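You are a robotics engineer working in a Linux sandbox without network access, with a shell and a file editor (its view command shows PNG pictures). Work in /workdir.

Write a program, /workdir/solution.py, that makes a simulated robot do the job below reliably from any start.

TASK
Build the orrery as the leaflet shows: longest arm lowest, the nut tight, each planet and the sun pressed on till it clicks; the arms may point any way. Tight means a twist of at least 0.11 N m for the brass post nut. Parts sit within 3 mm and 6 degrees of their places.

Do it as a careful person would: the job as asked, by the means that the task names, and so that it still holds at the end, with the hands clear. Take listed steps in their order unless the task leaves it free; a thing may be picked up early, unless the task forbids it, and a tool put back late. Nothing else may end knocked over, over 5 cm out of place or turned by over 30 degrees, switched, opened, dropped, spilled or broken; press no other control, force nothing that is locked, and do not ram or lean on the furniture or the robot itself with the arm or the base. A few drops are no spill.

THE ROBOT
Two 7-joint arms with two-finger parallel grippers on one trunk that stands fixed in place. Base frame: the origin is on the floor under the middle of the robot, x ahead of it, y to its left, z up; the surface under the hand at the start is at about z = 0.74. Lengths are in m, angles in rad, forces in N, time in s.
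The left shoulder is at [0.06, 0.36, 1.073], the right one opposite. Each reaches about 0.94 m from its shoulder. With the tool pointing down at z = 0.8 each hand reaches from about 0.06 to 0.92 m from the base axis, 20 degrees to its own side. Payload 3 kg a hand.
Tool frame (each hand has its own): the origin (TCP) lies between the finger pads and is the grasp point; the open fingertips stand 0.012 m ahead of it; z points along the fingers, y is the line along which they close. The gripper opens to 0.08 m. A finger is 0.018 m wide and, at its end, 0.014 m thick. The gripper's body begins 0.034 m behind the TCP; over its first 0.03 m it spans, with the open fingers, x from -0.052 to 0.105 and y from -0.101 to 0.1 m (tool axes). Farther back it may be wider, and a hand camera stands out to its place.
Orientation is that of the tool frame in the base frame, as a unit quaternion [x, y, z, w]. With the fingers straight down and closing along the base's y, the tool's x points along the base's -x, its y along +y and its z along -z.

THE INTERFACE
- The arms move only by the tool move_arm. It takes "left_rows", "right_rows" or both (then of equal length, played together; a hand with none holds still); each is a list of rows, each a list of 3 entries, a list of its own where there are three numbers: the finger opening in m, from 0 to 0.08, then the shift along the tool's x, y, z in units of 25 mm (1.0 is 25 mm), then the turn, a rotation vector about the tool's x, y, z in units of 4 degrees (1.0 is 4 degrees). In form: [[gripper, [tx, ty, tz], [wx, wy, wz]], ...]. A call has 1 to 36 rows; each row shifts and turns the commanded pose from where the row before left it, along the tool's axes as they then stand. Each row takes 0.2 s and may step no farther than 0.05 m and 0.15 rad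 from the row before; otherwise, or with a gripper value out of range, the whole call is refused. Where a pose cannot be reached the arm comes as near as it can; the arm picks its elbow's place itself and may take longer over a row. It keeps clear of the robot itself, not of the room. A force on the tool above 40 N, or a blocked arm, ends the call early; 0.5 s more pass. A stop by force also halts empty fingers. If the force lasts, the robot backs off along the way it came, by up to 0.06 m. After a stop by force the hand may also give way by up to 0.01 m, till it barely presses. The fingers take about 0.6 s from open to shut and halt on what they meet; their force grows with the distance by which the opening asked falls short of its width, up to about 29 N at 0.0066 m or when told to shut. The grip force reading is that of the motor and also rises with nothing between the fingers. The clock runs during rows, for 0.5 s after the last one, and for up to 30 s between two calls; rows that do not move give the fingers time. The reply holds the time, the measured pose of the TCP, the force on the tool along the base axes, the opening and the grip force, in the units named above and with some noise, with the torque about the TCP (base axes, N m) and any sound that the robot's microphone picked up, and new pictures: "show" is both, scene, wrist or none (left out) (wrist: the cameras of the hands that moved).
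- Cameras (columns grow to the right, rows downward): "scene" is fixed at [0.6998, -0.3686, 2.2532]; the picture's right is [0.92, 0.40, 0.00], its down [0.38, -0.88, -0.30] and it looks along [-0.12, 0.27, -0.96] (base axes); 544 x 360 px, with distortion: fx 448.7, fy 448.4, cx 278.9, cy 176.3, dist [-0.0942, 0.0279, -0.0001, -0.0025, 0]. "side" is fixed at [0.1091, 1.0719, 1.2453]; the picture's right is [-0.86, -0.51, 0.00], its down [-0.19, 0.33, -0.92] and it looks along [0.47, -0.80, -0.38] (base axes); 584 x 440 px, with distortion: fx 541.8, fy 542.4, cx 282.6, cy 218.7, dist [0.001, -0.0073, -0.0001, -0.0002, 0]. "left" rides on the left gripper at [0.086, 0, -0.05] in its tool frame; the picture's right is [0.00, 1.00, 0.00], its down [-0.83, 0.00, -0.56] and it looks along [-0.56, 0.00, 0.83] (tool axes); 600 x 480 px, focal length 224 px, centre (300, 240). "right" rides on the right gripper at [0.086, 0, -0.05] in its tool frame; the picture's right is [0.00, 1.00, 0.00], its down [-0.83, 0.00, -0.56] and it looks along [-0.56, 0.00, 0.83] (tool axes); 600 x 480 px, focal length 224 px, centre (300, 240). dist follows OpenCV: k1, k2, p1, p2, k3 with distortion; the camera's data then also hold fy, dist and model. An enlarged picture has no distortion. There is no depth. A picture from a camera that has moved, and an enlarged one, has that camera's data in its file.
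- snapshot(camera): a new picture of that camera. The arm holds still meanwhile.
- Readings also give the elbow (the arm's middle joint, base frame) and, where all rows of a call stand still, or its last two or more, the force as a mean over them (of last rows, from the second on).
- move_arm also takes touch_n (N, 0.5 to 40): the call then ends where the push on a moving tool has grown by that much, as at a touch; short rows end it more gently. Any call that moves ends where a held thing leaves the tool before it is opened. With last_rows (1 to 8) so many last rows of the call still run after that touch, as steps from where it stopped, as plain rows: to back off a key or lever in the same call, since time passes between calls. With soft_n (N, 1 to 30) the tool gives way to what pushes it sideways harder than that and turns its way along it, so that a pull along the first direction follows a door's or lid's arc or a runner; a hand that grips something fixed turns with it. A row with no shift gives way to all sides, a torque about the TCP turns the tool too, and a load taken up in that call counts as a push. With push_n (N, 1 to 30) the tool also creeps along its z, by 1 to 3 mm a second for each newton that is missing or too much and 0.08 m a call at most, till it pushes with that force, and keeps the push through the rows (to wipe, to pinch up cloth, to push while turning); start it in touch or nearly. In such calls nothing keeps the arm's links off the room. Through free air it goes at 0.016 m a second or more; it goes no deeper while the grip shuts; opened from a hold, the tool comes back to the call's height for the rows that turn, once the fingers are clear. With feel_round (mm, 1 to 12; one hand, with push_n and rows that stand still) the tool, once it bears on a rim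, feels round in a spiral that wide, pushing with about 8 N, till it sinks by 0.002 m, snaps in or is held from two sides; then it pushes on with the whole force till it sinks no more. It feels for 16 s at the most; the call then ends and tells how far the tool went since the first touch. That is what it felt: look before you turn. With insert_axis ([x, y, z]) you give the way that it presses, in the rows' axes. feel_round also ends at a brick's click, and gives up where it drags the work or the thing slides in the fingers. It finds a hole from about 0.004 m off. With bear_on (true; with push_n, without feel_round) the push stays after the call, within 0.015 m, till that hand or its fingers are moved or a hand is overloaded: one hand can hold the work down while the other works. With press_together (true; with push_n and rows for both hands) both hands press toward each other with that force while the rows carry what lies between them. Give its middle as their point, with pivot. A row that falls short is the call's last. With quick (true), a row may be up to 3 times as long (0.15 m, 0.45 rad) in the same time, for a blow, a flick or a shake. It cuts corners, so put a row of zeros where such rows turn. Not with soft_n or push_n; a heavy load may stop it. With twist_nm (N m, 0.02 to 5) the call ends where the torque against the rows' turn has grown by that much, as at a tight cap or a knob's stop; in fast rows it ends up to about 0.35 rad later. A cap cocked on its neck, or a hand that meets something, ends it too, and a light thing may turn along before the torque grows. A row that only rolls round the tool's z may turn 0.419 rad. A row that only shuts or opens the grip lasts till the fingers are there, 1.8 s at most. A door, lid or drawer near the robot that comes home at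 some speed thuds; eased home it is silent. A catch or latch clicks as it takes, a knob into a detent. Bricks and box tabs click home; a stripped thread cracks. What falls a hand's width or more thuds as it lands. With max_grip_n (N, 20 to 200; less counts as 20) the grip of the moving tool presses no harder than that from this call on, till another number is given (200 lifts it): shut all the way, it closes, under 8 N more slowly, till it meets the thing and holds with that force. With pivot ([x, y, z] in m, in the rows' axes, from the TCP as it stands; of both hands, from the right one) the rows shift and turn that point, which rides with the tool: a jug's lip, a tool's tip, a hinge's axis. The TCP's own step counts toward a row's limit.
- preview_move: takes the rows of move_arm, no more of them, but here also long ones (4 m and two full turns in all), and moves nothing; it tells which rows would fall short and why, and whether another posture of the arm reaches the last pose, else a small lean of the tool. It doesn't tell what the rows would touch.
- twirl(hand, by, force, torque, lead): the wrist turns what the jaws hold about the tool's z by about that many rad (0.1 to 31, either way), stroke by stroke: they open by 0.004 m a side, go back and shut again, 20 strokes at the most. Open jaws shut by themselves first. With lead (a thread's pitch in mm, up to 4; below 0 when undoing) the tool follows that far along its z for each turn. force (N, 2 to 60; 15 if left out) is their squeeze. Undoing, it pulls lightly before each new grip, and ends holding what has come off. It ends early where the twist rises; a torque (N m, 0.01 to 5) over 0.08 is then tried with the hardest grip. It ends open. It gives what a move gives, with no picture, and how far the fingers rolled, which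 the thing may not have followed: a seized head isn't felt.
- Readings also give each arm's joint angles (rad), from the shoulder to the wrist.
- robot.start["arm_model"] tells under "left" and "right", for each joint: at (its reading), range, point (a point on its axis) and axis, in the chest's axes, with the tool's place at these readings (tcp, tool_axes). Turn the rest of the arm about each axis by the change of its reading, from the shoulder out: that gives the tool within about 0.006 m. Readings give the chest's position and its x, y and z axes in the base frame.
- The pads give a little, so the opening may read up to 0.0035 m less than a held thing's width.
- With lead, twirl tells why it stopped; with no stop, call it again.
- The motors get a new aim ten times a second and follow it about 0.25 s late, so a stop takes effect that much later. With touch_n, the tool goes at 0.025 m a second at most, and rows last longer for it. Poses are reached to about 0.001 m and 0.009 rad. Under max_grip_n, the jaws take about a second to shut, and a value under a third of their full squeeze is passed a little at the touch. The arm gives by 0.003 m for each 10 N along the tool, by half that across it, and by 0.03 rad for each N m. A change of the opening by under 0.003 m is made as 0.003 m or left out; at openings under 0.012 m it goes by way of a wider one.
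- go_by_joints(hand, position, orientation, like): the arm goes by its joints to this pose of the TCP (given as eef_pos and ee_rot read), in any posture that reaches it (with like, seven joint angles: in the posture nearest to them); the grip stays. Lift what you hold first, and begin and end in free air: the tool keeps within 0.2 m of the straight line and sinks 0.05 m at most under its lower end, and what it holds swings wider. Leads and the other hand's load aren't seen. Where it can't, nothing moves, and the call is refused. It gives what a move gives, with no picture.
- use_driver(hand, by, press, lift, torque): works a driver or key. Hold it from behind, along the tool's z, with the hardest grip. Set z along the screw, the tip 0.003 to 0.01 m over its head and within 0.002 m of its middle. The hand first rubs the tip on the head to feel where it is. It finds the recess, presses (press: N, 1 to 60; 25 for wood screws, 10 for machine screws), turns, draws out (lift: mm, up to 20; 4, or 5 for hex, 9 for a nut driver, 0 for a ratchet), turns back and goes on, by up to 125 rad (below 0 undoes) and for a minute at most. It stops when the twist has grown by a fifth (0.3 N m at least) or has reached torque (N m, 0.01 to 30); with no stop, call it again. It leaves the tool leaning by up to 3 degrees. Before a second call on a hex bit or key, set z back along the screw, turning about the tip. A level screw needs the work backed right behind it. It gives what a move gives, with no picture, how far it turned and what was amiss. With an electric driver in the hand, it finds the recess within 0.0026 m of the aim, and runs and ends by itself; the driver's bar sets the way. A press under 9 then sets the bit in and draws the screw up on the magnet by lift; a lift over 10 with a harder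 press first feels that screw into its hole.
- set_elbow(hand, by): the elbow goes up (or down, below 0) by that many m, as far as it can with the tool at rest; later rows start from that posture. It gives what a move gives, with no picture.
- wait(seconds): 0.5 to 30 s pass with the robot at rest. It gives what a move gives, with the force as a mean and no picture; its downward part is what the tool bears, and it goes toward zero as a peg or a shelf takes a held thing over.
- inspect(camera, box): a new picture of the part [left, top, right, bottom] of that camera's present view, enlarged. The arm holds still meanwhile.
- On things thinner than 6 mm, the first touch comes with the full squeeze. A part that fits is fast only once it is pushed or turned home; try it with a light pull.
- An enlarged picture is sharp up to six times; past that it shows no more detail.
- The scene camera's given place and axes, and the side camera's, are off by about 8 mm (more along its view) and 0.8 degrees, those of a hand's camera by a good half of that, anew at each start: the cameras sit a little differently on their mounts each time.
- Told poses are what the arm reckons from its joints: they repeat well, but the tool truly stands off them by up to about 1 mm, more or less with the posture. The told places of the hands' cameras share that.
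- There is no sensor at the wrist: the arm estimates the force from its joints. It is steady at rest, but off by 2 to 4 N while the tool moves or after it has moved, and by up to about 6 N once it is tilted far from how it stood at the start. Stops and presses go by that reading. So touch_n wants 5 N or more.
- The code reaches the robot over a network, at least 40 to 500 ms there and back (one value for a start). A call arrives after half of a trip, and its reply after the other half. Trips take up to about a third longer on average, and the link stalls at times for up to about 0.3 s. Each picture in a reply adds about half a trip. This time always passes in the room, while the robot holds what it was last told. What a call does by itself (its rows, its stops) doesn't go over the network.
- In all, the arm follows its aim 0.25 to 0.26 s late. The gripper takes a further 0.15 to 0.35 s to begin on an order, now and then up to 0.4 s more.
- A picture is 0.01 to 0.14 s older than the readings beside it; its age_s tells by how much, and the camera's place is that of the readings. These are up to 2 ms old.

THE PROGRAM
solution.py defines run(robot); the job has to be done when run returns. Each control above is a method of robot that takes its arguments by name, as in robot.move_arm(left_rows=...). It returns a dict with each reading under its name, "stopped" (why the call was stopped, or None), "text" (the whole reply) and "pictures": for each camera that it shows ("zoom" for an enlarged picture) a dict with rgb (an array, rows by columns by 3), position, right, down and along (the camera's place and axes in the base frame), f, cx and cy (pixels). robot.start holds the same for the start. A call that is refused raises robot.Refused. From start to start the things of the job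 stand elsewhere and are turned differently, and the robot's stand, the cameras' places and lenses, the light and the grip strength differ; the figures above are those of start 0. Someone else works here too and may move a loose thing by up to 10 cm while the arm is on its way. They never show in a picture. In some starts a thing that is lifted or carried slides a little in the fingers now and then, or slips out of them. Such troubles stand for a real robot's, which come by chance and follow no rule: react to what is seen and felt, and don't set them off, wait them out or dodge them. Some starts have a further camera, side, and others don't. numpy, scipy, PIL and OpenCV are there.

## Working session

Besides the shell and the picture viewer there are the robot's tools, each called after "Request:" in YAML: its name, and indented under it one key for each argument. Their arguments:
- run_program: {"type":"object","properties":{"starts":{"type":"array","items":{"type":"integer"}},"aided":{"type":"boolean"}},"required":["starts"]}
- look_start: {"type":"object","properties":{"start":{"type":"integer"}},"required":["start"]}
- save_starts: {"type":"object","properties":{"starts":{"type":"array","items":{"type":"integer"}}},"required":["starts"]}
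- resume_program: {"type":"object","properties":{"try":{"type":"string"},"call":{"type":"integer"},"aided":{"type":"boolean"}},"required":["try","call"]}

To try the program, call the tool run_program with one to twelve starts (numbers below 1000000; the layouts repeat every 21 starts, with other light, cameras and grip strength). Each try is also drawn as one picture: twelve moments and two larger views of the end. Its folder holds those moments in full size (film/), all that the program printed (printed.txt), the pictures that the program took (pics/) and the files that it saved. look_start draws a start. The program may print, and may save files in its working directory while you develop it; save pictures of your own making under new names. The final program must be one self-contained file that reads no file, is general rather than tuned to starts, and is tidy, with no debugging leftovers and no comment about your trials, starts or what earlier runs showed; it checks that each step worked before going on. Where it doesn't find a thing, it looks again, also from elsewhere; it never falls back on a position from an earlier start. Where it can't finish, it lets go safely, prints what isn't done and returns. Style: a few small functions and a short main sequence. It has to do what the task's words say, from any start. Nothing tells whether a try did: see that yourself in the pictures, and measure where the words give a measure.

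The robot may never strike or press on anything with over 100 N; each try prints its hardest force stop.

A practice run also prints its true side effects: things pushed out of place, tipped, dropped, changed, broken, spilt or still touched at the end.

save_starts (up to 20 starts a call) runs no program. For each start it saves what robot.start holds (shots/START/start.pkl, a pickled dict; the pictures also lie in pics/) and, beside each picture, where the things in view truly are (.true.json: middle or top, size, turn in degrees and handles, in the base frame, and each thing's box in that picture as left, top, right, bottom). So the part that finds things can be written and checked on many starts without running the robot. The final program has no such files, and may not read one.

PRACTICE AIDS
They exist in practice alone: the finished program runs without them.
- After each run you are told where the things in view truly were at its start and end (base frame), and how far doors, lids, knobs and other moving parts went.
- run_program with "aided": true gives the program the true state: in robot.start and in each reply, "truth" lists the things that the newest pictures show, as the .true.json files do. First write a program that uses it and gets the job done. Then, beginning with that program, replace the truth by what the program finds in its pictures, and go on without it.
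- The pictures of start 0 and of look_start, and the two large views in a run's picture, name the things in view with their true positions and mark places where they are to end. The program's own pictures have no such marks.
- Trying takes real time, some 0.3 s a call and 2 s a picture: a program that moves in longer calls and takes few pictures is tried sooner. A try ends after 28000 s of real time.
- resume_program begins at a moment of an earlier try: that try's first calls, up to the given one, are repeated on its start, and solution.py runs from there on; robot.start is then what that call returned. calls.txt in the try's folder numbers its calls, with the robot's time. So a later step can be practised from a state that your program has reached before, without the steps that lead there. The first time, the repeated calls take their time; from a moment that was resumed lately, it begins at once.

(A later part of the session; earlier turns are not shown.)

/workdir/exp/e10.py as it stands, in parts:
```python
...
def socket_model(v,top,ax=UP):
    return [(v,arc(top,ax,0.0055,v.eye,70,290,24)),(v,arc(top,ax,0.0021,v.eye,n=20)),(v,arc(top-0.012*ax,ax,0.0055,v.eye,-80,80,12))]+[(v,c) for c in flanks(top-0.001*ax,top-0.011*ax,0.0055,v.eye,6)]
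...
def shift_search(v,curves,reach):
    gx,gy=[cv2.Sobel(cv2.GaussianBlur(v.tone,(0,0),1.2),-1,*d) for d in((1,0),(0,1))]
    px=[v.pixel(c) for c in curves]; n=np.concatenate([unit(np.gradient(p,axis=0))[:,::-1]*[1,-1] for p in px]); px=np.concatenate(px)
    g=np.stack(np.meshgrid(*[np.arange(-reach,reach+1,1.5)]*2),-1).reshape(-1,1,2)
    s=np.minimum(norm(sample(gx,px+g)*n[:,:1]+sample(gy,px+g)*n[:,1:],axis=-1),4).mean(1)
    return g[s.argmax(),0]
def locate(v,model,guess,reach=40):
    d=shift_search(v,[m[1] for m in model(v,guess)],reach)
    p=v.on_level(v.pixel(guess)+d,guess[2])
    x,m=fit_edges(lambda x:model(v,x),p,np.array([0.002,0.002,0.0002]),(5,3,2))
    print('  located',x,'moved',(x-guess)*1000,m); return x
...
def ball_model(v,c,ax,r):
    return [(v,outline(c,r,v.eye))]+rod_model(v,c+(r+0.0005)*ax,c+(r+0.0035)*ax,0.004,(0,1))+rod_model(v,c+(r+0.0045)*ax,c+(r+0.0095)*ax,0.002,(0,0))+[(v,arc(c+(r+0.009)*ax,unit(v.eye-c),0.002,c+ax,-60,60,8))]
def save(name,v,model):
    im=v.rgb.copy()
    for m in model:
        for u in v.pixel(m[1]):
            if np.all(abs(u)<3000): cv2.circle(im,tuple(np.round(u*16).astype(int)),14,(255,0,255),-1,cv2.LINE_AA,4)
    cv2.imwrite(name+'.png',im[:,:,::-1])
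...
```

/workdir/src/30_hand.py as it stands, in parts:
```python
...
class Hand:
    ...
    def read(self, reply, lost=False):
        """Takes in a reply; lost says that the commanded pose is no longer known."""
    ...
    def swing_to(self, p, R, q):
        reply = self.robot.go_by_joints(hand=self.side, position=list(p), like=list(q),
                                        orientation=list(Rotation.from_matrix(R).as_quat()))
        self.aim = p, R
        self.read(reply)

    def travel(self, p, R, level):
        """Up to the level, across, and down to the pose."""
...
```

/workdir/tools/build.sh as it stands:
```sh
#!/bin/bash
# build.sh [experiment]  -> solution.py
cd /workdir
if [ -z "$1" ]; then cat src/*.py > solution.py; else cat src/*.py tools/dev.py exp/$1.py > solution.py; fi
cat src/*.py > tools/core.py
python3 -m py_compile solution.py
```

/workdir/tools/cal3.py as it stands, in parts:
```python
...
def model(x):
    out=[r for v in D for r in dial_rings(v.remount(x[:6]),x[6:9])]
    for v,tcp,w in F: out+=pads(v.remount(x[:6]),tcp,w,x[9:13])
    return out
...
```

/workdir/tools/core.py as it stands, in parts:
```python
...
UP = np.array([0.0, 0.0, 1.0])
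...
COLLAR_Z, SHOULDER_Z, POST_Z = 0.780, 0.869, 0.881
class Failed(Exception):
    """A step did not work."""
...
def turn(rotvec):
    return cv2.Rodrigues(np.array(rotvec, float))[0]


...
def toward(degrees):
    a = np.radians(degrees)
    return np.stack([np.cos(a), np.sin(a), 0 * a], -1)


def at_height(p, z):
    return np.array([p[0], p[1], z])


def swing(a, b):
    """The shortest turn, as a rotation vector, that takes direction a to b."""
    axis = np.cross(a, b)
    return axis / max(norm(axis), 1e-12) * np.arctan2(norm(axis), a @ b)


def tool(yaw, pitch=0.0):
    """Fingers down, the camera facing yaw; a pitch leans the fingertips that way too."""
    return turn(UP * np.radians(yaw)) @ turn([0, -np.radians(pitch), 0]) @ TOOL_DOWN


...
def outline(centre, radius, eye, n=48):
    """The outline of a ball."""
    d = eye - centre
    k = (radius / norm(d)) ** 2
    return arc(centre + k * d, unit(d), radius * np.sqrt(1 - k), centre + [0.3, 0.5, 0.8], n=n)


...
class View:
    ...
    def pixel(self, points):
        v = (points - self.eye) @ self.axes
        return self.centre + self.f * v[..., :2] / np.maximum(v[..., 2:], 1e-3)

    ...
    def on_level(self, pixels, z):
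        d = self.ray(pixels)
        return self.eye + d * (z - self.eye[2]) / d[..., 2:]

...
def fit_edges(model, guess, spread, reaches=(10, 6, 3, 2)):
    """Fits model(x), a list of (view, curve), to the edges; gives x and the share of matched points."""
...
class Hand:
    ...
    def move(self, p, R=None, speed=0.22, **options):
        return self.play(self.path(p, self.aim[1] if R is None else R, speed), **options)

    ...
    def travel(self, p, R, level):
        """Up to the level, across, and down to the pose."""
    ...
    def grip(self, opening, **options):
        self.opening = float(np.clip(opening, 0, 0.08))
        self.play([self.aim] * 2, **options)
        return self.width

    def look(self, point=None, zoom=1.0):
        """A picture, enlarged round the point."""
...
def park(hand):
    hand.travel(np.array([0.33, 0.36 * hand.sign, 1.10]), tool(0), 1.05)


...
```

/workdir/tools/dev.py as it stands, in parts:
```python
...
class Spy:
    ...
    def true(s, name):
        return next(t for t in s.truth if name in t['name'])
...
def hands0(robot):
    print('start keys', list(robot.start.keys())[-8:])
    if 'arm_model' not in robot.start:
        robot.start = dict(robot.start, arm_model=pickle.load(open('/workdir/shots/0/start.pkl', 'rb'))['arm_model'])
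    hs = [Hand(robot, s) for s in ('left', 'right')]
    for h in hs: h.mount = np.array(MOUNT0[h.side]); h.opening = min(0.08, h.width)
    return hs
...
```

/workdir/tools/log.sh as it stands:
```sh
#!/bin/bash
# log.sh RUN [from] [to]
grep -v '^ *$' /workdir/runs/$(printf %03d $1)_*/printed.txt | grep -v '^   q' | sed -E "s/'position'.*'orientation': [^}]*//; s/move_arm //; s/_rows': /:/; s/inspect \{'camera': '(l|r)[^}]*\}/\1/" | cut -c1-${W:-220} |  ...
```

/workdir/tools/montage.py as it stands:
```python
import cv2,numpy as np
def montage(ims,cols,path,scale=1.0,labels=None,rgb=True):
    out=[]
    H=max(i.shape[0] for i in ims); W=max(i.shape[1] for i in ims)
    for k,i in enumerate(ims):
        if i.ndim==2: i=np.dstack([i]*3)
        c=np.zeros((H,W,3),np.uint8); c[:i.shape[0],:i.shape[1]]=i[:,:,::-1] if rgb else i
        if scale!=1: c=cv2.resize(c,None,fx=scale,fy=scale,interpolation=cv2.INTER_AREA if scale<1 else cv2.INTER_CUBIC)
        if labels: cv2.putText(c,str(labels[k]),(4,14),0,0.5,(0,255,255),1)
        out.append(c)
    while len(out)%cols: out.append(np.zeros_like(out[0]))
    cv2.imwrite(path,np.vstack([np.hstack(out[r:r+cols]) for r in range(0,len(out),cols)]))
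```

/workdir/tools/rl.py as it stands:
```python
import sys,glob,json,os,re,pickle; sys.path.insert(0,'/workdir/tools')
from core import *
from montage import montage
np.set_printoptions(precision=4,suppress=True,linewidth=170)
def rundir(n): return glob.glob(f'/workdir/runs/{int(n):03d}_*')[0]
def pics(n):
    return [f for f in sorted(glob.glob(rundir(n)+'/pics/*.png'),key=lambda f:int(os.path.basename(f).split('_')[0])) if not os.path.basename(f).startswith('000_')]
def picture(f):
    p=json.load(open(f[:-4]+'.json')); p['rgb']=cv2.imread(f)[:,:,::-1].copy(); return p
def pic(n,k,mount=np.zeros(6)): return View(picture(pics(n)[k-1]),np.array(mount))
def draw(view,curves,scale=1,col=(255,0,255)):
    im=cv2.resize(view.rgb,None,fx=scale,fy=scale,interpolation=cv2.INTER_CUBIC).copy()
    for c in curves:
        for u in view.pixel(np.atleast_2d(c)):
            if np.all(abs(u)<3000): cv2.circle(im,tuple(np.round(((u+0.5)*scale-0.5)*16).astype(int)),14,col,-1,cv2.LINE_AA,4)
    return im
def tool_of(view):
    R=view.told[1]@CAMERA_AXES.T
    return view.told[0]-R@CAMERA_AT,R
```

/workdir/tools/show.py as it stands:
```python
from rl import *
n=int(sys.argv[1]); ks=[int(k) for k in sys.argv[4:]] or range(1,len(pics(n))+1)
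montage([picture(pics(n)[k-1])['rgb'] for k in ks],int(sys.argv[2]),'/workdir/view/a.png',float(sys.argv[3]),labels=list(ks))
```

View /workdir/view/a.png

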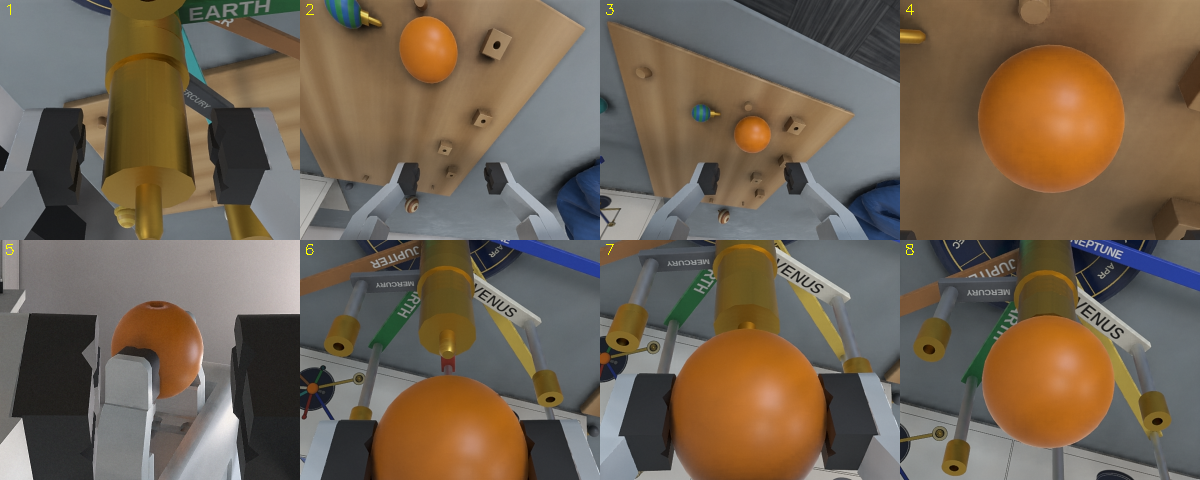

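```bash
cd /workdir && cat exp/common2.txt > exp/e11.py; cat >> exp/e11.py <<'E'
def go(robot):
    L,Rr=hands0(robot); post=np.array([0.4783,0.0765,POST_Z])
    def side():
        v=Rr.look(post+0.025*UP,6); f=lambda x:[(v,outline(x,0.02,v.eye))]
        c,m=fit_edges(f,at_height(post,0.921),np.array([.001,.001,.005]),(30,20,10,5,3,2)); print('SUN',c,m)
    L.grip(0)
    Rr.travel(np.array([0.42,-0.05,0.96]),tool(65,45),1.0); side()
    L.move(at_height(post,0.957)); L.move(at_height(post,0.94),speed=0.01,touch_n=6)
    for k in range(12):
        L.move(L.aim[0]-0.0015*UP,speed=0.01); print('PRESS',L.at,L.force)
        if L.force[2]>28: break
    L.move(at_height(L.at,0.99)); side()
E
tools/build.sh e11; tail -1 runs/026_start0/calls.txt
```

```text
271 555.3 s inspect
```

Request:
resume_program:
  try: "026_start0"
  call: 271
  aided: true

```text
start 0: the program ran to its end; ended at 576 s after 20 calls; force stops 0; side effects: none; picture: runs/027_start0/film.png
truly, at the start (base frame, m): orrery stand middle [0.478, 0.077, 0.811], turned -23.0 degrees; blue neptune arm middle [0.48, 0.342, 0.808], turned 0.0 degrees; teal uranus arm middle [0.468, -0.102, 0.802], turned 0.0 degrees; yellow saturn arm middle [0.71, 0.603, 0.787], turned -2.0 degrees; brown jupiter arm middle [0.575, -0.152, 0.789], turned 180.0 degrees; red mars arm middle [0.357, 0.478, 0.787], turned -40.0 degrees; green earth arm middle [0.324, -0.009, 0.772], turned 99.0 degrees; white venus arm middle [0.522, 0.252, 0.767], turned -135.0 degrees; grey mercury arm middle [0.534, -0.315, 0.771], turned -87.0 degrees; cream planet ring middle [0.623, -0.272, 0.76], turned -90.0 degrees; blue neptune ball middle [0.706, -0.306, 0.748], turned -32.0 degrees; teal uranus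 ball middle [0.429, 0.276, 0.749], turned -105.0 degrees; yellow saturn ball middle [0.334, -0.271, 0.758], turned 147.0 degrees; brown jupiter ball middle [0.718, 0.487, 0.753], turned -49.0 degrees; red mars ball middle [0.536, -0.401, 0.746], turned -143.0 degrees; green earth ball middle [0.395, 0.402, 0.756], turned 90.0 degrees
truly, at the end (base frame, m): orrery stand middle [0.478, 0.077, 0.811], turned -23.0 degrees; blue neptune arm middle [0.478, 0.184, 0.839], turned 90.0 degrees; teal uranus arm middle [0.481, -0.02, 0.842], turned -89.0 degrees; yellow saturn arm middle [0.532, 0.135, 0.847], turned 48.0 degrees; brown jupiter arm middle [0.519, 0.034, 0.852], turned -47.0 degrees; red mars arm middle [0.52, 0.095, 0.861], turned 25.0 degrees; green earth arm middle [0.514, 0.07, 0.866], turned -10.0 degrees; white venus arm middle [0.488, 0.1, 0.873], turned 70.0 degrees; grey mercury arm middle [0.485, 0.061, 0.879], turned -68.0 degrees; cream planet ring middle [0.623, -0.272, 0.76], turned -90.0 degrees; blue neptune ball middle [0.706, -0.306, 0.748], turned -32.0 degrees; teal uranus ball middle [0.429, 0.276, 0.749], turned -105.0 degrees; yellow saturn ball middle [0.334, -0.271, 0.758], turned 147.0 degrees; brown jupiter ball middle [0.718, 0.487, 0.753], turned -49.0 degrees; red mars ball middle [0.536, -0.401, 0.746], turned -143.0 degrees; green earth ball middle [0.396, 0.401, 0.756], turned 99.0 degrees
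.4 
PRESS [0.4797 0.0758 0.9507] [-3.1  5.7 27.7]
#18 t=575.1 move_arm {'left_rows': 1} [0.4798, 0.0759, 0.9506] F [-3.9, 6.1, 29.9] w 0.0 23.3 
PRESS [0.4798 0.0759 0.9506] [-3.9  6.1 29.9]
#19 t=576.0 move_arm {'left_rows': 1} [0.4786, 0.0767, 0.9762] F [1.2, -0.6, -0.4] w 0.0 22.8 
#20 pic2 inspect {'camera': 'right', 'box': [253, 215, 353, 295]} 
SUN [0.4794 0.0773 0.9179] 0.9583333333333334
```

```bash
cd /workdir && W=170 tools/log.sh 27 | grep -v ^PRESS; python3 tools/show.py 27 3 0.6
```

```text
start keys ['right_joint angles', 'right_elbow', 'chest position', 'chest axes', '4.00 times; it has an f, cx and cy of its own', 'truth', 'pictures', 'arm_model']
#1 t=557.3 {'left:2} [0.4787, 0.0762, 0.9866] F [-2.8, 1.7, -2.4] w 0.0 22.7 
#2 t=560.8 go_by_joints {'hand': 'right', } [0.4204, -0.0498, 1.0003] F [0.3, 1.3, -0.3] w 0.0203 0.1 
#3 t=561.8 {'right:1} [0.4209, -0.0495, 0.9602] F [-0.4, 1.4, -1.5] w 0.0203 0.1 
#4 pic1 r 
SUN [0.4793 0.0775 0.9215] 0.9375
#5 t=562.9 {'left:1} [0.4783, 0.0772, 0.9565] F [1.9, 1.9, -0.1] w 0.0 22.6 
#6 t=564.4 {'left:9, 'touch_n': 6} [0.4785, 0.0771, 0.954] F [1.0, 2.1, 0.9] w 0.0 22.2 ["stopped in row 4 (left hand): the force on the tool changed by as much as was as
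#7 t=565.3 {'left:1} [0.4785, 0.077, 0.954] F [0.7, 2.4, 3.3] w 0.0 23.0 
#8 t=566.2 {'left:1} [0.4788, 0.0769, 0.954] F [0.0, 2.8, 7.3] w 0.0 23.2 
#9 t=567.0 {'left:1} [0.4792, 0.0765, 0.9538] F [0.4, 3.0, 9.2] w 0.0 23.1 
#10 t=567.9 {'left:1} [0.479, 0.0766, 0.9537] F [1.5, 2.8, 12.8] w 0.0 23.0 
#11 t=568.8 {'left:1} [0.4796, 0.0761, 0.9536] F [1.0, 3.0, 15.4] w 0.0 22.8 
#12 t=569.7 {'left:1} [0.48, 0.0759, 0.953] F [1.5, 3.1, 16.1] w 0.0 22.1 
#13 t=570.6 {'left:1} [0.4797, 0.0753, 0.9512] F [0.6, 2.7, 15.8] w 0.0 23.3 ['heard: snap']
#14 t=571.5 {'left:1} [0.4797, 0.0758, 0.9507] F [0.3, 2.7, 17.8] w 0.0 22.8 
#15 t=572.4 {'left:1} [0.4797, 0.0758, 0.9507] F [-1.1, 4.2, 21.1] w 0.0 23.0 
#16 t=573.3 {'left:1} [0.4797, 0.0758, 0.9507] F [-1.9, 4.8, 23.3] w 0.0 22.9 
#17 t=574.2 {'left:1} [0.4797, 0.0758, 0.9507] F [-3.1, 5.7, 27.7] w 0.0 22.4 
#18 t=575.1 {'left:1} [0.4798, 0.0759, 0.9506] F [-3.9, 6.1, 29.9] w 0.0 23.3 
#19 t=576.0 {'left:1} [0.4786, 0.0767, 0.9762] F [1.2, -0.6, -0.4] w 0.0 22.8 
#20 pic2 r 
SUN [0.4794 0.0773 0.9179] 0.9583333333333334
```

View /workdir/view/a.png

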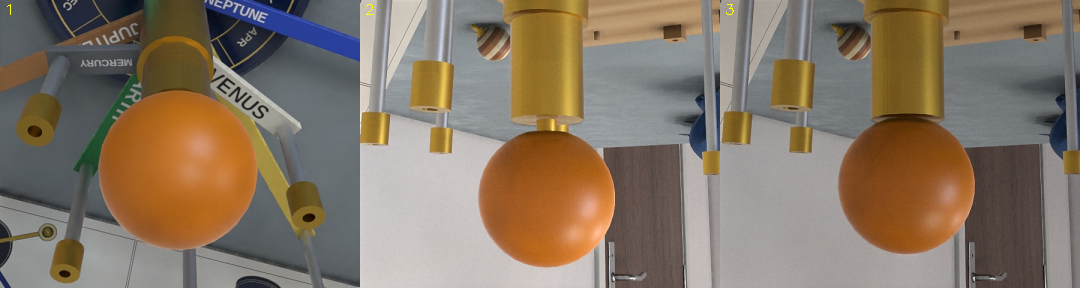

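```bash
cd /workdir
cat exp/common2.txt > exp/e12.py; cat >> exp/e12.py <<'E'
def sph(t,h): return np.sin(np.radians(t))*toward(h)-np.cos(np.radians(t))*UP
def find(v,model,g,reach=60):
    return v.on_level(v.pixel(g)+shift_search(v,[m[1] for m in model(g)],reach),g[2])
def go(robot):
    L,Rr=hands0(robot); post=np.array([0.4783,0.0765,POST_Z]); park(L)
    h=Rr; r=0.0105; hd=-32; c=np.array([0.703,-0.304,0.7505]); R=tool(hd+180,-30)
    h.travel(c-0.05*R[:,2],R,1.0); h.grip(0.032); v=h.look(c,6)
    c=find(v,lambda g:ball_model(v,g,sph(64,hd),r),c)
    f=lambda x:ball_model(v,x[:3],sph(64,x[3]),r)
    x,m=fit_edges(f,[*c,hd],np.array([.002,.002,.001,10]),(16,10,5,3,2)); print('ball',x,m); save('b0',v,f(x)); c=x[:3]; hd=x[3]
    R=tool(hd+180,-30); h.move(c+0.0056*UP,R,speed=0.04,touch_n=10); h.grip(0)
    ct=h.axes.T@(c-h.at); ct[1]=0; ax=h.axes.T@sph(64,hd)
    h.move(at_height(h.at,1.0))
    t=robot.true('neptune arm'); s=at_height(post+0.223*toward(t['yaw']),0.897)
    R=tool(70,34); h.travel(s+(r+0.025)*UP-R@ct,R,1.0)
    v=h.look(h.at+h.axes@ct-0.012*UP,4)
    f=lambda x:ball_model(v,h.at+h.axes@x[:3],h.axes@turn([x[3],x[4],0])@ax,r)
    x,m=fit_edges(f,[*ct,0,0],np.array([.002,.0002,.002,.1,.1]),(16,10,5,3,2)); print('in hand',x,ct,m); save('b1',v,f(x))
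    ct=x[:3]; ax=turn([x[3],x[4],0])@ax; print('axis',h.axes@ax)
    s=locate(v,socket_model,s,60); save('b2',v,socket_model(v,s))
    R=turn(swing(R@ax,-UP))@R; tip=ct+(r+0.011)*ax
    h.move(s+0.002*UP-R@tip,R,speed=0.02); h.look(s,6)
    print(h.move(s-0.009*UP-R@tip,speed=0.01,touch_n=5),(h.at+h.axes@tip-s)*1000); h.look(s,6)
    for k in range(7):
        h.move(h.aim[0]-0.0015*UP,speed=0.01); print('PRESS',(h.at+h.axes@tip-s)*1000,h.force)
    h.look(s,6); print(robot.true('stand')); h.look()
E
tools/build.sh e12; tail -1 runs/027_start0/calls.txt
```

```text
291 576.2 s inspect
```

Request:
resume_program:
  try: "027_start0"
  call: 291
  aided: true

```text
start 0: the program ran to its end; ended at 599 s after 12 calls; force stops 0; side effects: none; picture: runs/028_start0/film.png
truly, at the start (base frame, m): orrery stand middle [0.478, 0.077, 0.811], turned -23.0 degrees; blue neptune arm middle [0.48, 0.342, 0.808], turned 0.0 degrees; teal uranus arm middle [0.468, -0.102, 0.802], turned 0.0 degrees; yellow saturn arm middle [0.71, 0.603, 0.787], turned -2.0 degrees; brown jupiter arm middle [0.575, -0.152, 0.789], turned 180.0 degrees; red mars arm middle [0.357, 0.478, 0.787], turned -40.0 degrees; green earth arm middle [0.324, -0.009, 0.772], turned 99.0 degrees; white venus arm middle [0.522, 0.252, 0.767], turned -135.0 degrees; grey mercury arm middle [0.534, -0.315, 0.771], turned -87.0 degrees; cream planet ring middle [0.623, -0.272, 0.76], turned -90.0 degrees; blue neptune ball middle [0.706, -0.306, 0.748], turned -32.0 degrees; teal uranus ball middle [0.429, 0.276, 0.749], turned -105.0 degrees; yellow saturn ball middle [0.334, -0.271, 0.758], turned 147.0 degrees; brown jupiter ball middle [0.718, 0.487, 0.753], turned -49.0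 degrees; red mars ball middle [0.536, -0.401, 0.746], turned -143.0 degrees; green earth ball middle [0.395, 0.402, 0.756], turned 90.0 degrees
truly, at the end (base frame, m): orrery stand middle [0.478, 0.077, 0.811], turned -23.0 degrees; blue neptune arm middle [0.478, 0.184, 0.839], turned 90.0 degrees; teal uranus arm middle [0.481, -0.02, 0.842], turned -89.0 degrees; yellow saturn arm middle [0.532, 0.135, 0.847], turned 48.0 degrees; brown jupiter arm middle [0.519, 0.034, 0.852], turned -47.0 degrees; red mars arm middle [0.52, 0.095, 0.861], turned 25.0 degrees; green earth arm middle [0.514, 0.07, 0.866], turned -10.0 degrees; white venus arm middle [0.488, 0.1, 0.873], turned 70.0 degrees; grey mercury arm middle [0.485, 0.061, 0.879], turned -68.0 degrees; cream planet ring middle [0.623, -0.272, 0.76], turned -90.0 degrees; blue neptune ball middle [0.969, -0.178, 0.748], turned -67.0 degrees; teal uranus ball middle [0.429, 0.276, 0.749], turned -105.0 degrees; yellow saturn ball middle [0.334, -0.271, 0.758], turned 147.0 degrees; brown jupiter ball middle [0.718, 0.487, 0.753], turned -49.0 degrees; red mars ball middle [0.536, -0.401, 0.746], turned -143.0 degrees; green earth ball middle [0.396, 0.401, 0.756], turned 99.0 degrees
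ing left the tool; the commanded pose is now the measured one']
#12 t=598.6 move_arm {'right_rows': 13} [0.7054, -0.1843, 1.0021] F [-1.8, -0.2, -0.7] w 0.0 21.0 ['the right forearm leant on something, up to 62 N', 'stops so far: 1', 'stopped in row 1 (right hand): the arm was blocked; the commanded pose is now the measured one']
FAILED Failed('the right hand did not get to [0.476 0.294 0.936]')
```

```bash
cd /workdir && W=200 tools/log.sh 28; cd tools; python3 - <<'E'
from rl import *
ims=[cv2.imread(rundir(28)+f'/b{k}.png')[:,:,::-1] for k in range(3)]+[picture(f)['rgb'] for f in pics(28)[3:]]
montage(ims,4,'/workdir/view/a.png',0.55)
E
```

```text
start keys ['right_joint angles', 'right_elbow', 'chest position', 'chest axes', '6.00 times; it has an f, cx and cy of its own', 'truth', 'pictures', 'arm_model']
#1 t=577.4 {'left:2} [0.4786, 0.0768, 1.0505] F [0.7, -0.5, -1.2] w 0.0 22.7 
#2 t=579.7 go_by_joints {'hand': 'left', } [0.3302, 0.36, 1.1] F [0.8, 0.8, 1.0] w 0.0 22.8 
#3 t=580.7 {'right:1} [0.4205, -0.0494, 0.9996] F [0.6, 0.3, -0.4] w 0.0203 0.0 
#4 t=584.8 go_by_joints {'hand': 'right', } [0.6823, -0.2908, 0.9997] F [-1.4, -0.2, -2.1] w 0.0203 0.0 
#5 t=586.5 {'right:5} [0.6827, -0.2905, 0.7943] F [-1.3, -1.5, -1.5] w 0.0203 0.1 
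#6 t=588.0 {'right:2} [0.6819, -0.2908, 0.7936] F [-1.0, -1.0, -1.8] w 0.0322 0.0 
#7 pic1 r 
ball [  0.7009  -0.3039   0.7479 -31.3191] 0.701700267827301
#8 t=590.9 {'right:6, 'touch_n': 10} [0.7006, -0.304, 0.7548] F [-2.6, 0.5, 2.0] w 0.0322 0.1 
#9 t=592.4 {'right:2} [0.7004, -0.3045, 0.7548] F [-1.7, -1.4, 2.3] w 0.0195 28.8 
#10 t=594.3 {'right:6} [0.7, -0.3048, 0.9993] F [-1.1, -0.1, -1.9] w 0.0195 29.0 
#11 t=596.0 go_by_joints {'hand': 'right', } [0.7062, -0.1818, 0.9996] F [0.4, 0.3, -2.3] w 0.0 21.5 ['heard: thud', 'stopped (right hand): the held thing left the tool; the commanded pose is now the 
#12 t=598.6 {'right:13} [0.7054, -0.1843, 1.0021] F [-1.8, -0.2, -0.7] w 0.0 21.0 ['the right forearm leant on something, up to 62 N', 'stops so far: 1', 'stopped in row 1 (right hand): the arm was bl
FAILED Failed('the right hand did not get to [0.476 0.294 0.936]')[ WARN:0@0.220] global loadsave.cpp:275 findDecoder imread_('/workdir/runs/028_start0/b1.png'): can't open/read file: check file path/integrity
Traceback (most recent call last):
  File "<stdin>", line 2, in <module>
TypeError: 'NoneType' object is not subscriptable
```

View /workdir/view/a.png

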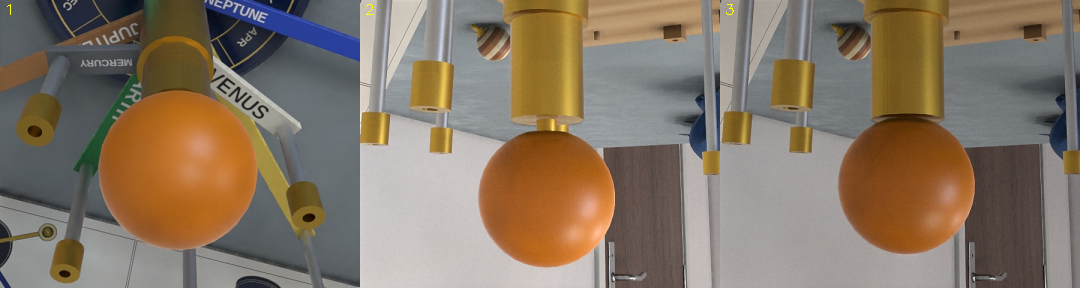

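```bash
cd /workdir && W=420 tools/log.sh 28 | tail -4; grep "#4 \|#11 " runs/028_start0/printed.txt | sed 's/np.float64//g' | cut -c1-420; cd tools; python3 - <<'E'
from rl import *
f=cv2.imread(rundir(28)+'/film.png')[:,:,::-1]
b=cv2.resize(cv2.imread(rundir(28)+'/b0.png')[:,:,::-1],(500,400))
cv2.imwrite('/workdir/view/a.png',np.hstack([f[600:1000],b])[:,:,::-1])
E
```

```text
#10 t=594.3 {'right:6} [0.7, -0.3048, 0.9993] F [-1.1, -0.1, -1.9] w 0.0195 29.0 
#11 t=596.0 go_by_joints {'hand': 'right', } [0.7062, -0.1818, 0.9996] F [0.4, 0.3, -2.3] w 0.0 21.5 ['heard: thud', 'stopped (right hand): the held thing left the tool; the commanded pose is now the measured one']
#12 t=598.6 {'right:13} [0.7054, -0.1843, 1.0021] F [-1.8, -0.2, -0.7] w 0.0 21.0 ['the right forearm leant on something, up to 62 N', 'stops so far: 1', 'stopped in row 1 (right hand): the arm was blocked; the commanded pose is now the measured one']
FAILED Failed('the right hand did not get to [0.476 0.294 0.936]')
#4 t=584.8 go_by_joints {'hand': 'right', 'position': [(0.6817987975960893), (-0.29075201839416986), (1.0)], 'like': [(0.13652061946103147), (0.18178958587895652), (0.0), (2.142301343626201), (-0.7144721864076632), (0.5104765341924659), (-1.868332150307793)], 'orientation': [(0.9285074979292518), (-0.2662452406736689), (0.24879283423638532), (0.07134019722713945)]} [0.6823, -0.2908, 0.9997] F [-1.4, -0.2, -2.1] w 0.0
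#11 t=596.0 go_by_joints {'hand': 'right', 'position': [(0.4761960164402128), (0.29371935267858085), (1.0)], 'like': [(1.0094356737254166), (0.5534365095672021), (0.0), (1.6761530023562559), (0.3523247244222729), (0.3490478500444671), (-0.5093781696983134)], 'orientation': [(-0.5485138739908346), (0.7833589958104059), (0.16769752048474768), (0.2394968796158873)]} [0.7062, -0.1818, 0.9996] F [0.4, 0.3, -2.3] w 0.0 21.
```

View /workdir/view/a.png

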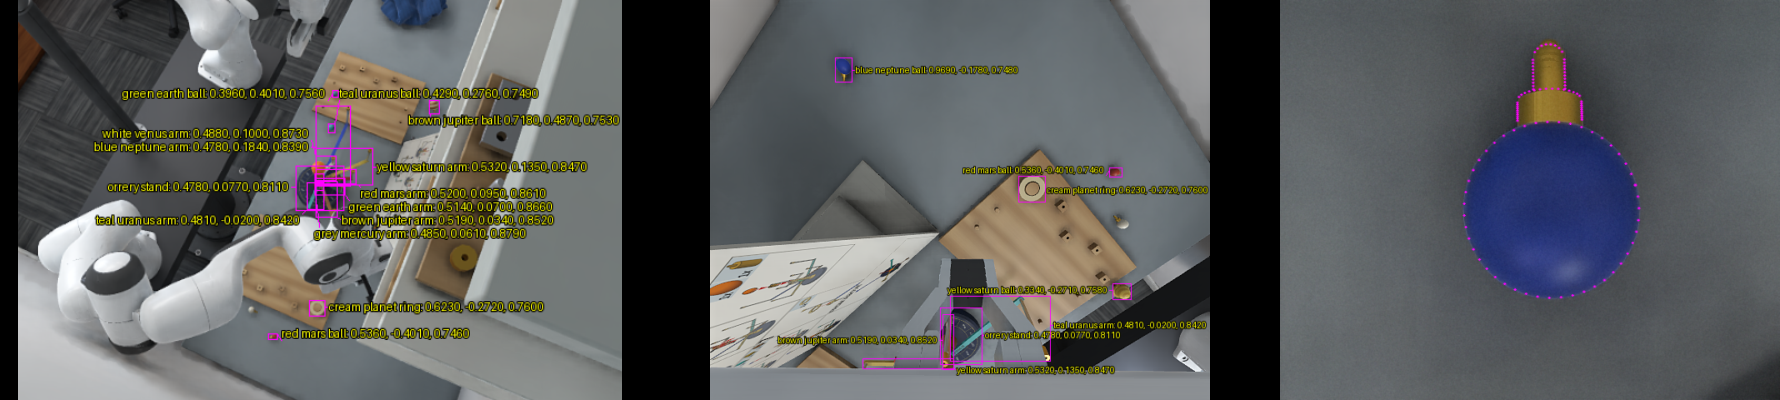

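```bash
cd /workdir
python3 - <<'E'
s=open('/workdir/src/30_hand.py').read()
s=s.replace("""        self.aim = p, R
        self.read(reply)
""","""        self.aim = p, R
        if self.read(reply)["stopped"]:
            raise Failed(reply["stopped"])
""")
open('/workdir/src/30_hand.py','w').write(s)
s=open('/workdir/exp/e12.py').read()
s=s.replace("h.move(at_height(h.at,1.0))","h.move(at_height(h.at,0.97))").replace("h.travel(s+(r+0.025)*UP-R@ct,R,1.0)","h.travel(s+(r+0.025)*UP-R@ct,R,0.975)")
s=s.replace("np.array([.002,.002,.001,10])","np.array([.002,.002,.00003,10])")
open('/workdir/exp/e12.py','w').write(s)
E
tools/build.sh e12
cat > tools/saved.py <<'E'
from rl import *
n=int(sys.argv[1]); ims=[]; labels=sys.argv[4:]
for k in labels: ims.append(picture(pics(n)[int(k)-1])['rgb'] if k.isdigit() else cv2.imread(rundir(n)+f'/{k}.png')[:,:,::-1])
montage(ims,int(sys.argv[2]),'/workdir/view/a.png',float(sys.argv[3]),labels=labels)
E
```

```text
(no output)
```

Request:
resume_program:
  try: "027_start0"
  call: 291
  aided: true

```text
start 0: the program ran to its end; ended at 610 s after 27 calls; force stops 0; side effects: orrery neptune is still touched; picture: runs/029_start0/film.png
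truly, at the start (base frame, m): orrery stand middle [0.478, 0.077, 0.811], turned -23.0 degrees; blue neptune arm middle [0.48, 0.342, 0.808], turned 0.0 degrees; teal uranus arm middle [0.468, -0.102, 0.802], turned 0.0 degrees; yellow saturn arm middle [0.71, 0.603, 0.787], turned -2.0 degrees; brown jupiter arm middle [0.575, -0.152, 0.789], turned 180.0 degrees; red mars arm middle [0.357, 0.478, 0.787], turned -40.0 degrees; green earth arm middle [0.324, -0.009, 0.772], turned 99.0 degrees; white venus arm middle [0.522, 0.252, 0.767], turned -135.0 degrees; grey mercury arm middle [0.534, -0.315, 0.771], turned -87.0 degrees; cream planet ring middle [0.623, -0.272, 0.76], turned -90.0 degrees; blue neptune ball middle [0.706, -0.306, 0.748], turned -32.0 degrees; teal uranus ball middle [0.429, 0.276, 0.749], turned -105.0 degrees; yellow saturn ball middle [0.334, -0.271, 0.758], turned 147.0 degrees; brown jupiter ball middle [0.718, 0.487, 0.753], turned -49.0 degrees; red mars ball middle [0.536, -0.401, 0.746], turned -143.0 degrees; green earth ball middle [0.395, 0.402, 0.756], turned 90.0 degrees
truly, at the end (base frame, m): orrery stand middle [0.478, 0.077, 0.811], turned -23.0 degrees; blue neptune arm middle [0.479, 0.187, 0.832], turned 90.0 degrees; teal uranus arm middle [0.484, -0.018, 0.847], turned -88.0 degrees; yellow saturn arm middle [0.53, 0.136, 0.848], turned 49.0 degrees; brown jupiter arm middle [0.52, 0.035, 0.853], turned -46.0 degrees; red mars arm middle [0.519, 0.096, 0.862], turned 26.0 degrees; green earth arm middle [0.514, 0.071, 0.867], turned -9.0 degrees; white venus arm middle [0.487, 0.101, 0.873], turned 71.0 degrees; grey mercury arm middle [0.485, 0.062, 0.88], turned -68.0 degrees; cream planet ring middle [0.623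, -0.272, 0.76], turned -90.0 degrees; blue neptune ball middle [0.479, 0.303, 0.897], turned -111.0 degrees; teal uranus ball middle [0.429, 0.276, 0.749], turned -105.0 degrees; yellow saturn ball middle [0.334, -0.271, 0.758], turned 147.0 degrees; brown jupiter ball middle [0.718, 0.487, 0.753], turned -49.0 degrees; red mars ball middle [0.536, -0.401, 0.746], turned -143.0 degrees; green earth ball middle [0.396, 0.401, 0.756], turned 99.0 degrees
5 t=609.6 move_arm {'right_rows': 1} [0.477, 0.2971, 0.9049] F [0.4, 3.8, 4.4] w 0.0195 28.6 
PRESS [ -0.5556   1.5925 -16.3069] [0.4 3.8 4.4]
#26 pic5 inspect {'camera': 'right', 'box': [252, 284, 352, 364]} 
{'name': 'orrery stand', 'centre': [0.478, 0.077, 0.811], 'size': [0.15, 0.15, 0.141], 'yaw': -23.0, 'tilt': 0, 'foot_top_z': [0.74, 0.881]}
#27 pic6 snapshot {'camera': 'right'} ['taken']
```

```bash
cd /workdir && W=200 tools/log.sh 29 | tail -n +8; ls runs/029_start0/ runs/029_start0/pics
```

```text
#7 pic1 r 
ball [  0.7014  -0.3037   0.7505 -31.6469] 0.6092130201073602
#8 t=590.7 {'right:6, 'touch_n': 10} [0.7011, -0.3034, 0.7559] F [-1.5, -0.5, -1.1] w 0.0322 0.0 
#9 t=592.1 {'right:2} [0.701, -0.3032, 0.7559] F [-1.6, -0.5, -1.1] w 0.0195 28.9 
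#10 t=593.9 {'right:5} [0.7006, -0.3034, 0.9698] F [-1.5, 0.0, -1.7] w 0.0195 29.1 
#11 t=594.8 {'right:1} [0.701, -0.3034, 0.9756] F [-0.7, 0.7, -1.3] w 0.0195 29.4 
#12 t=598.0 go_by_joints {'hand': 'right', } [0.4773, 0.2952, 0.9753] F [-0.3, 1.4, -0.5] w 0.0195 29.0 
#13 t=598.9 {'right:1} [0.477, 0.2956, 0.9362] F [-0.9, 0.8, -1.2] w 0.0195 28.9 
#14 pic2 r 
in hand [-0.0029  0.0001  0.0062  0.0214  0.1477] [-0.0022  0.      0.005 ] 0.7878847391023162
axis [-0.0348 -0.1443 -0.9889]
  located [0.4796 0.3016 0.8971] moved [1.3257 2.0828 0.1454] 0.6764705882352942
#15 t=600.8 {'right:4} [0.4775, 0.2958, 0.9231] F [-0.9, 1.5, -1.8] w 0.0195 29.0 
#16 pic3 r 
#17 t=603.1 {'right:6, 'touch_n': 5} [0.4776, 0.2961, 0.9127] F [0.7, 2.0, 0.2] w 0.0195 29.0 
None [ 0.0086  0.4418 -8.5475]
#18 pic4 r 
#19 t=604.3 {'right:1} [0.4777, 0.2962, 0.9116] F [0.7, 1.9, 0.5] w 0.0195 29.4 
PRESS [ 0.1086  0.5418 -9.6475] [0.7 1.9 0.5]
#20 t=605.2 {'right:1} [0.4777, 0.2964, 0.9098] F [0.1, 2.0, 0.6] w 0.0195 28.9 
PRESS [  0.1086   0.7418 -11.4475] [0.1 2.  0.6]
#21 t=606.0 {'right:1} [0.4774, 0.2963, 0.9088] F [0.1, 3.7, 1.2] w 0.0195 28.6 
PRESS [ -0.2026   0.7551 -12.4203] [0.1 3.7 1.2]
#22 t=606.9 {'right:1} [0.4771, 0.2967, 0.908] F [0.3, 3.7, 1.9] w 0.0195 29.2 
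PRESS [ -0.5026   1.1551 -13.2203] [0.3 3.7 1.9]
#23 t=607.9 {'right:1} [0.4768, 0.2972, 0.9069] F [0.5, 4.1, 2.9] w 0.0195 28.8 
PRESS [ -0.8026   1.6551 -14.3203] [0.5 4.1 2.9]
#24 t=608.8 {'right:1} [0.477, 0.2969, 0.906] F [0.6, 4.0, 3.2] w 0.0195 28.8 
PRESS [ -0.6026   1.3551 -15.2203] [0.6 4.  3.2]
#25 t=609.6 {'right:1} [0.477, 0.2971, 0.9049] F [0.4, 3.8, 4.4] w 0.0195 28.6 
PRESS [ -0.5556   1.5925 -16.3069] [0.4 3.8 4.4]
#26 pic5 r 
{'name': 'orrery stand', 'centre': [0.478, 0.077, 0.811], 'size': [0.15, 0.15, 0.141], 'yaw': -23.0, 'tilt': 0, 'foot_top_z': [0.74, 0.881]}
#27 pic6 snapshot {'camera': 'right'} ['taken']
runs/029_start0/:
b0.png
b1.png
b2.png
calls.txt
film
film.png
pics
printed.txt
solution.py

runs/029_start0/pics:
349_zoom.json
349_zoom.png
356_zoom.json
356_zoom.png
363_zoom.json
363_zoom.png
365_zoom.json
365_zoom.png
367_zoom.json
367_zoom.png
376_zoom.json
376_zoom.png
377_right.json
377_right.png
```

```bash
cd /workdir/tools && python3 saved.py 29 3 0.66 b1 b2 4 5 6 7
```

```text
(no output)
```

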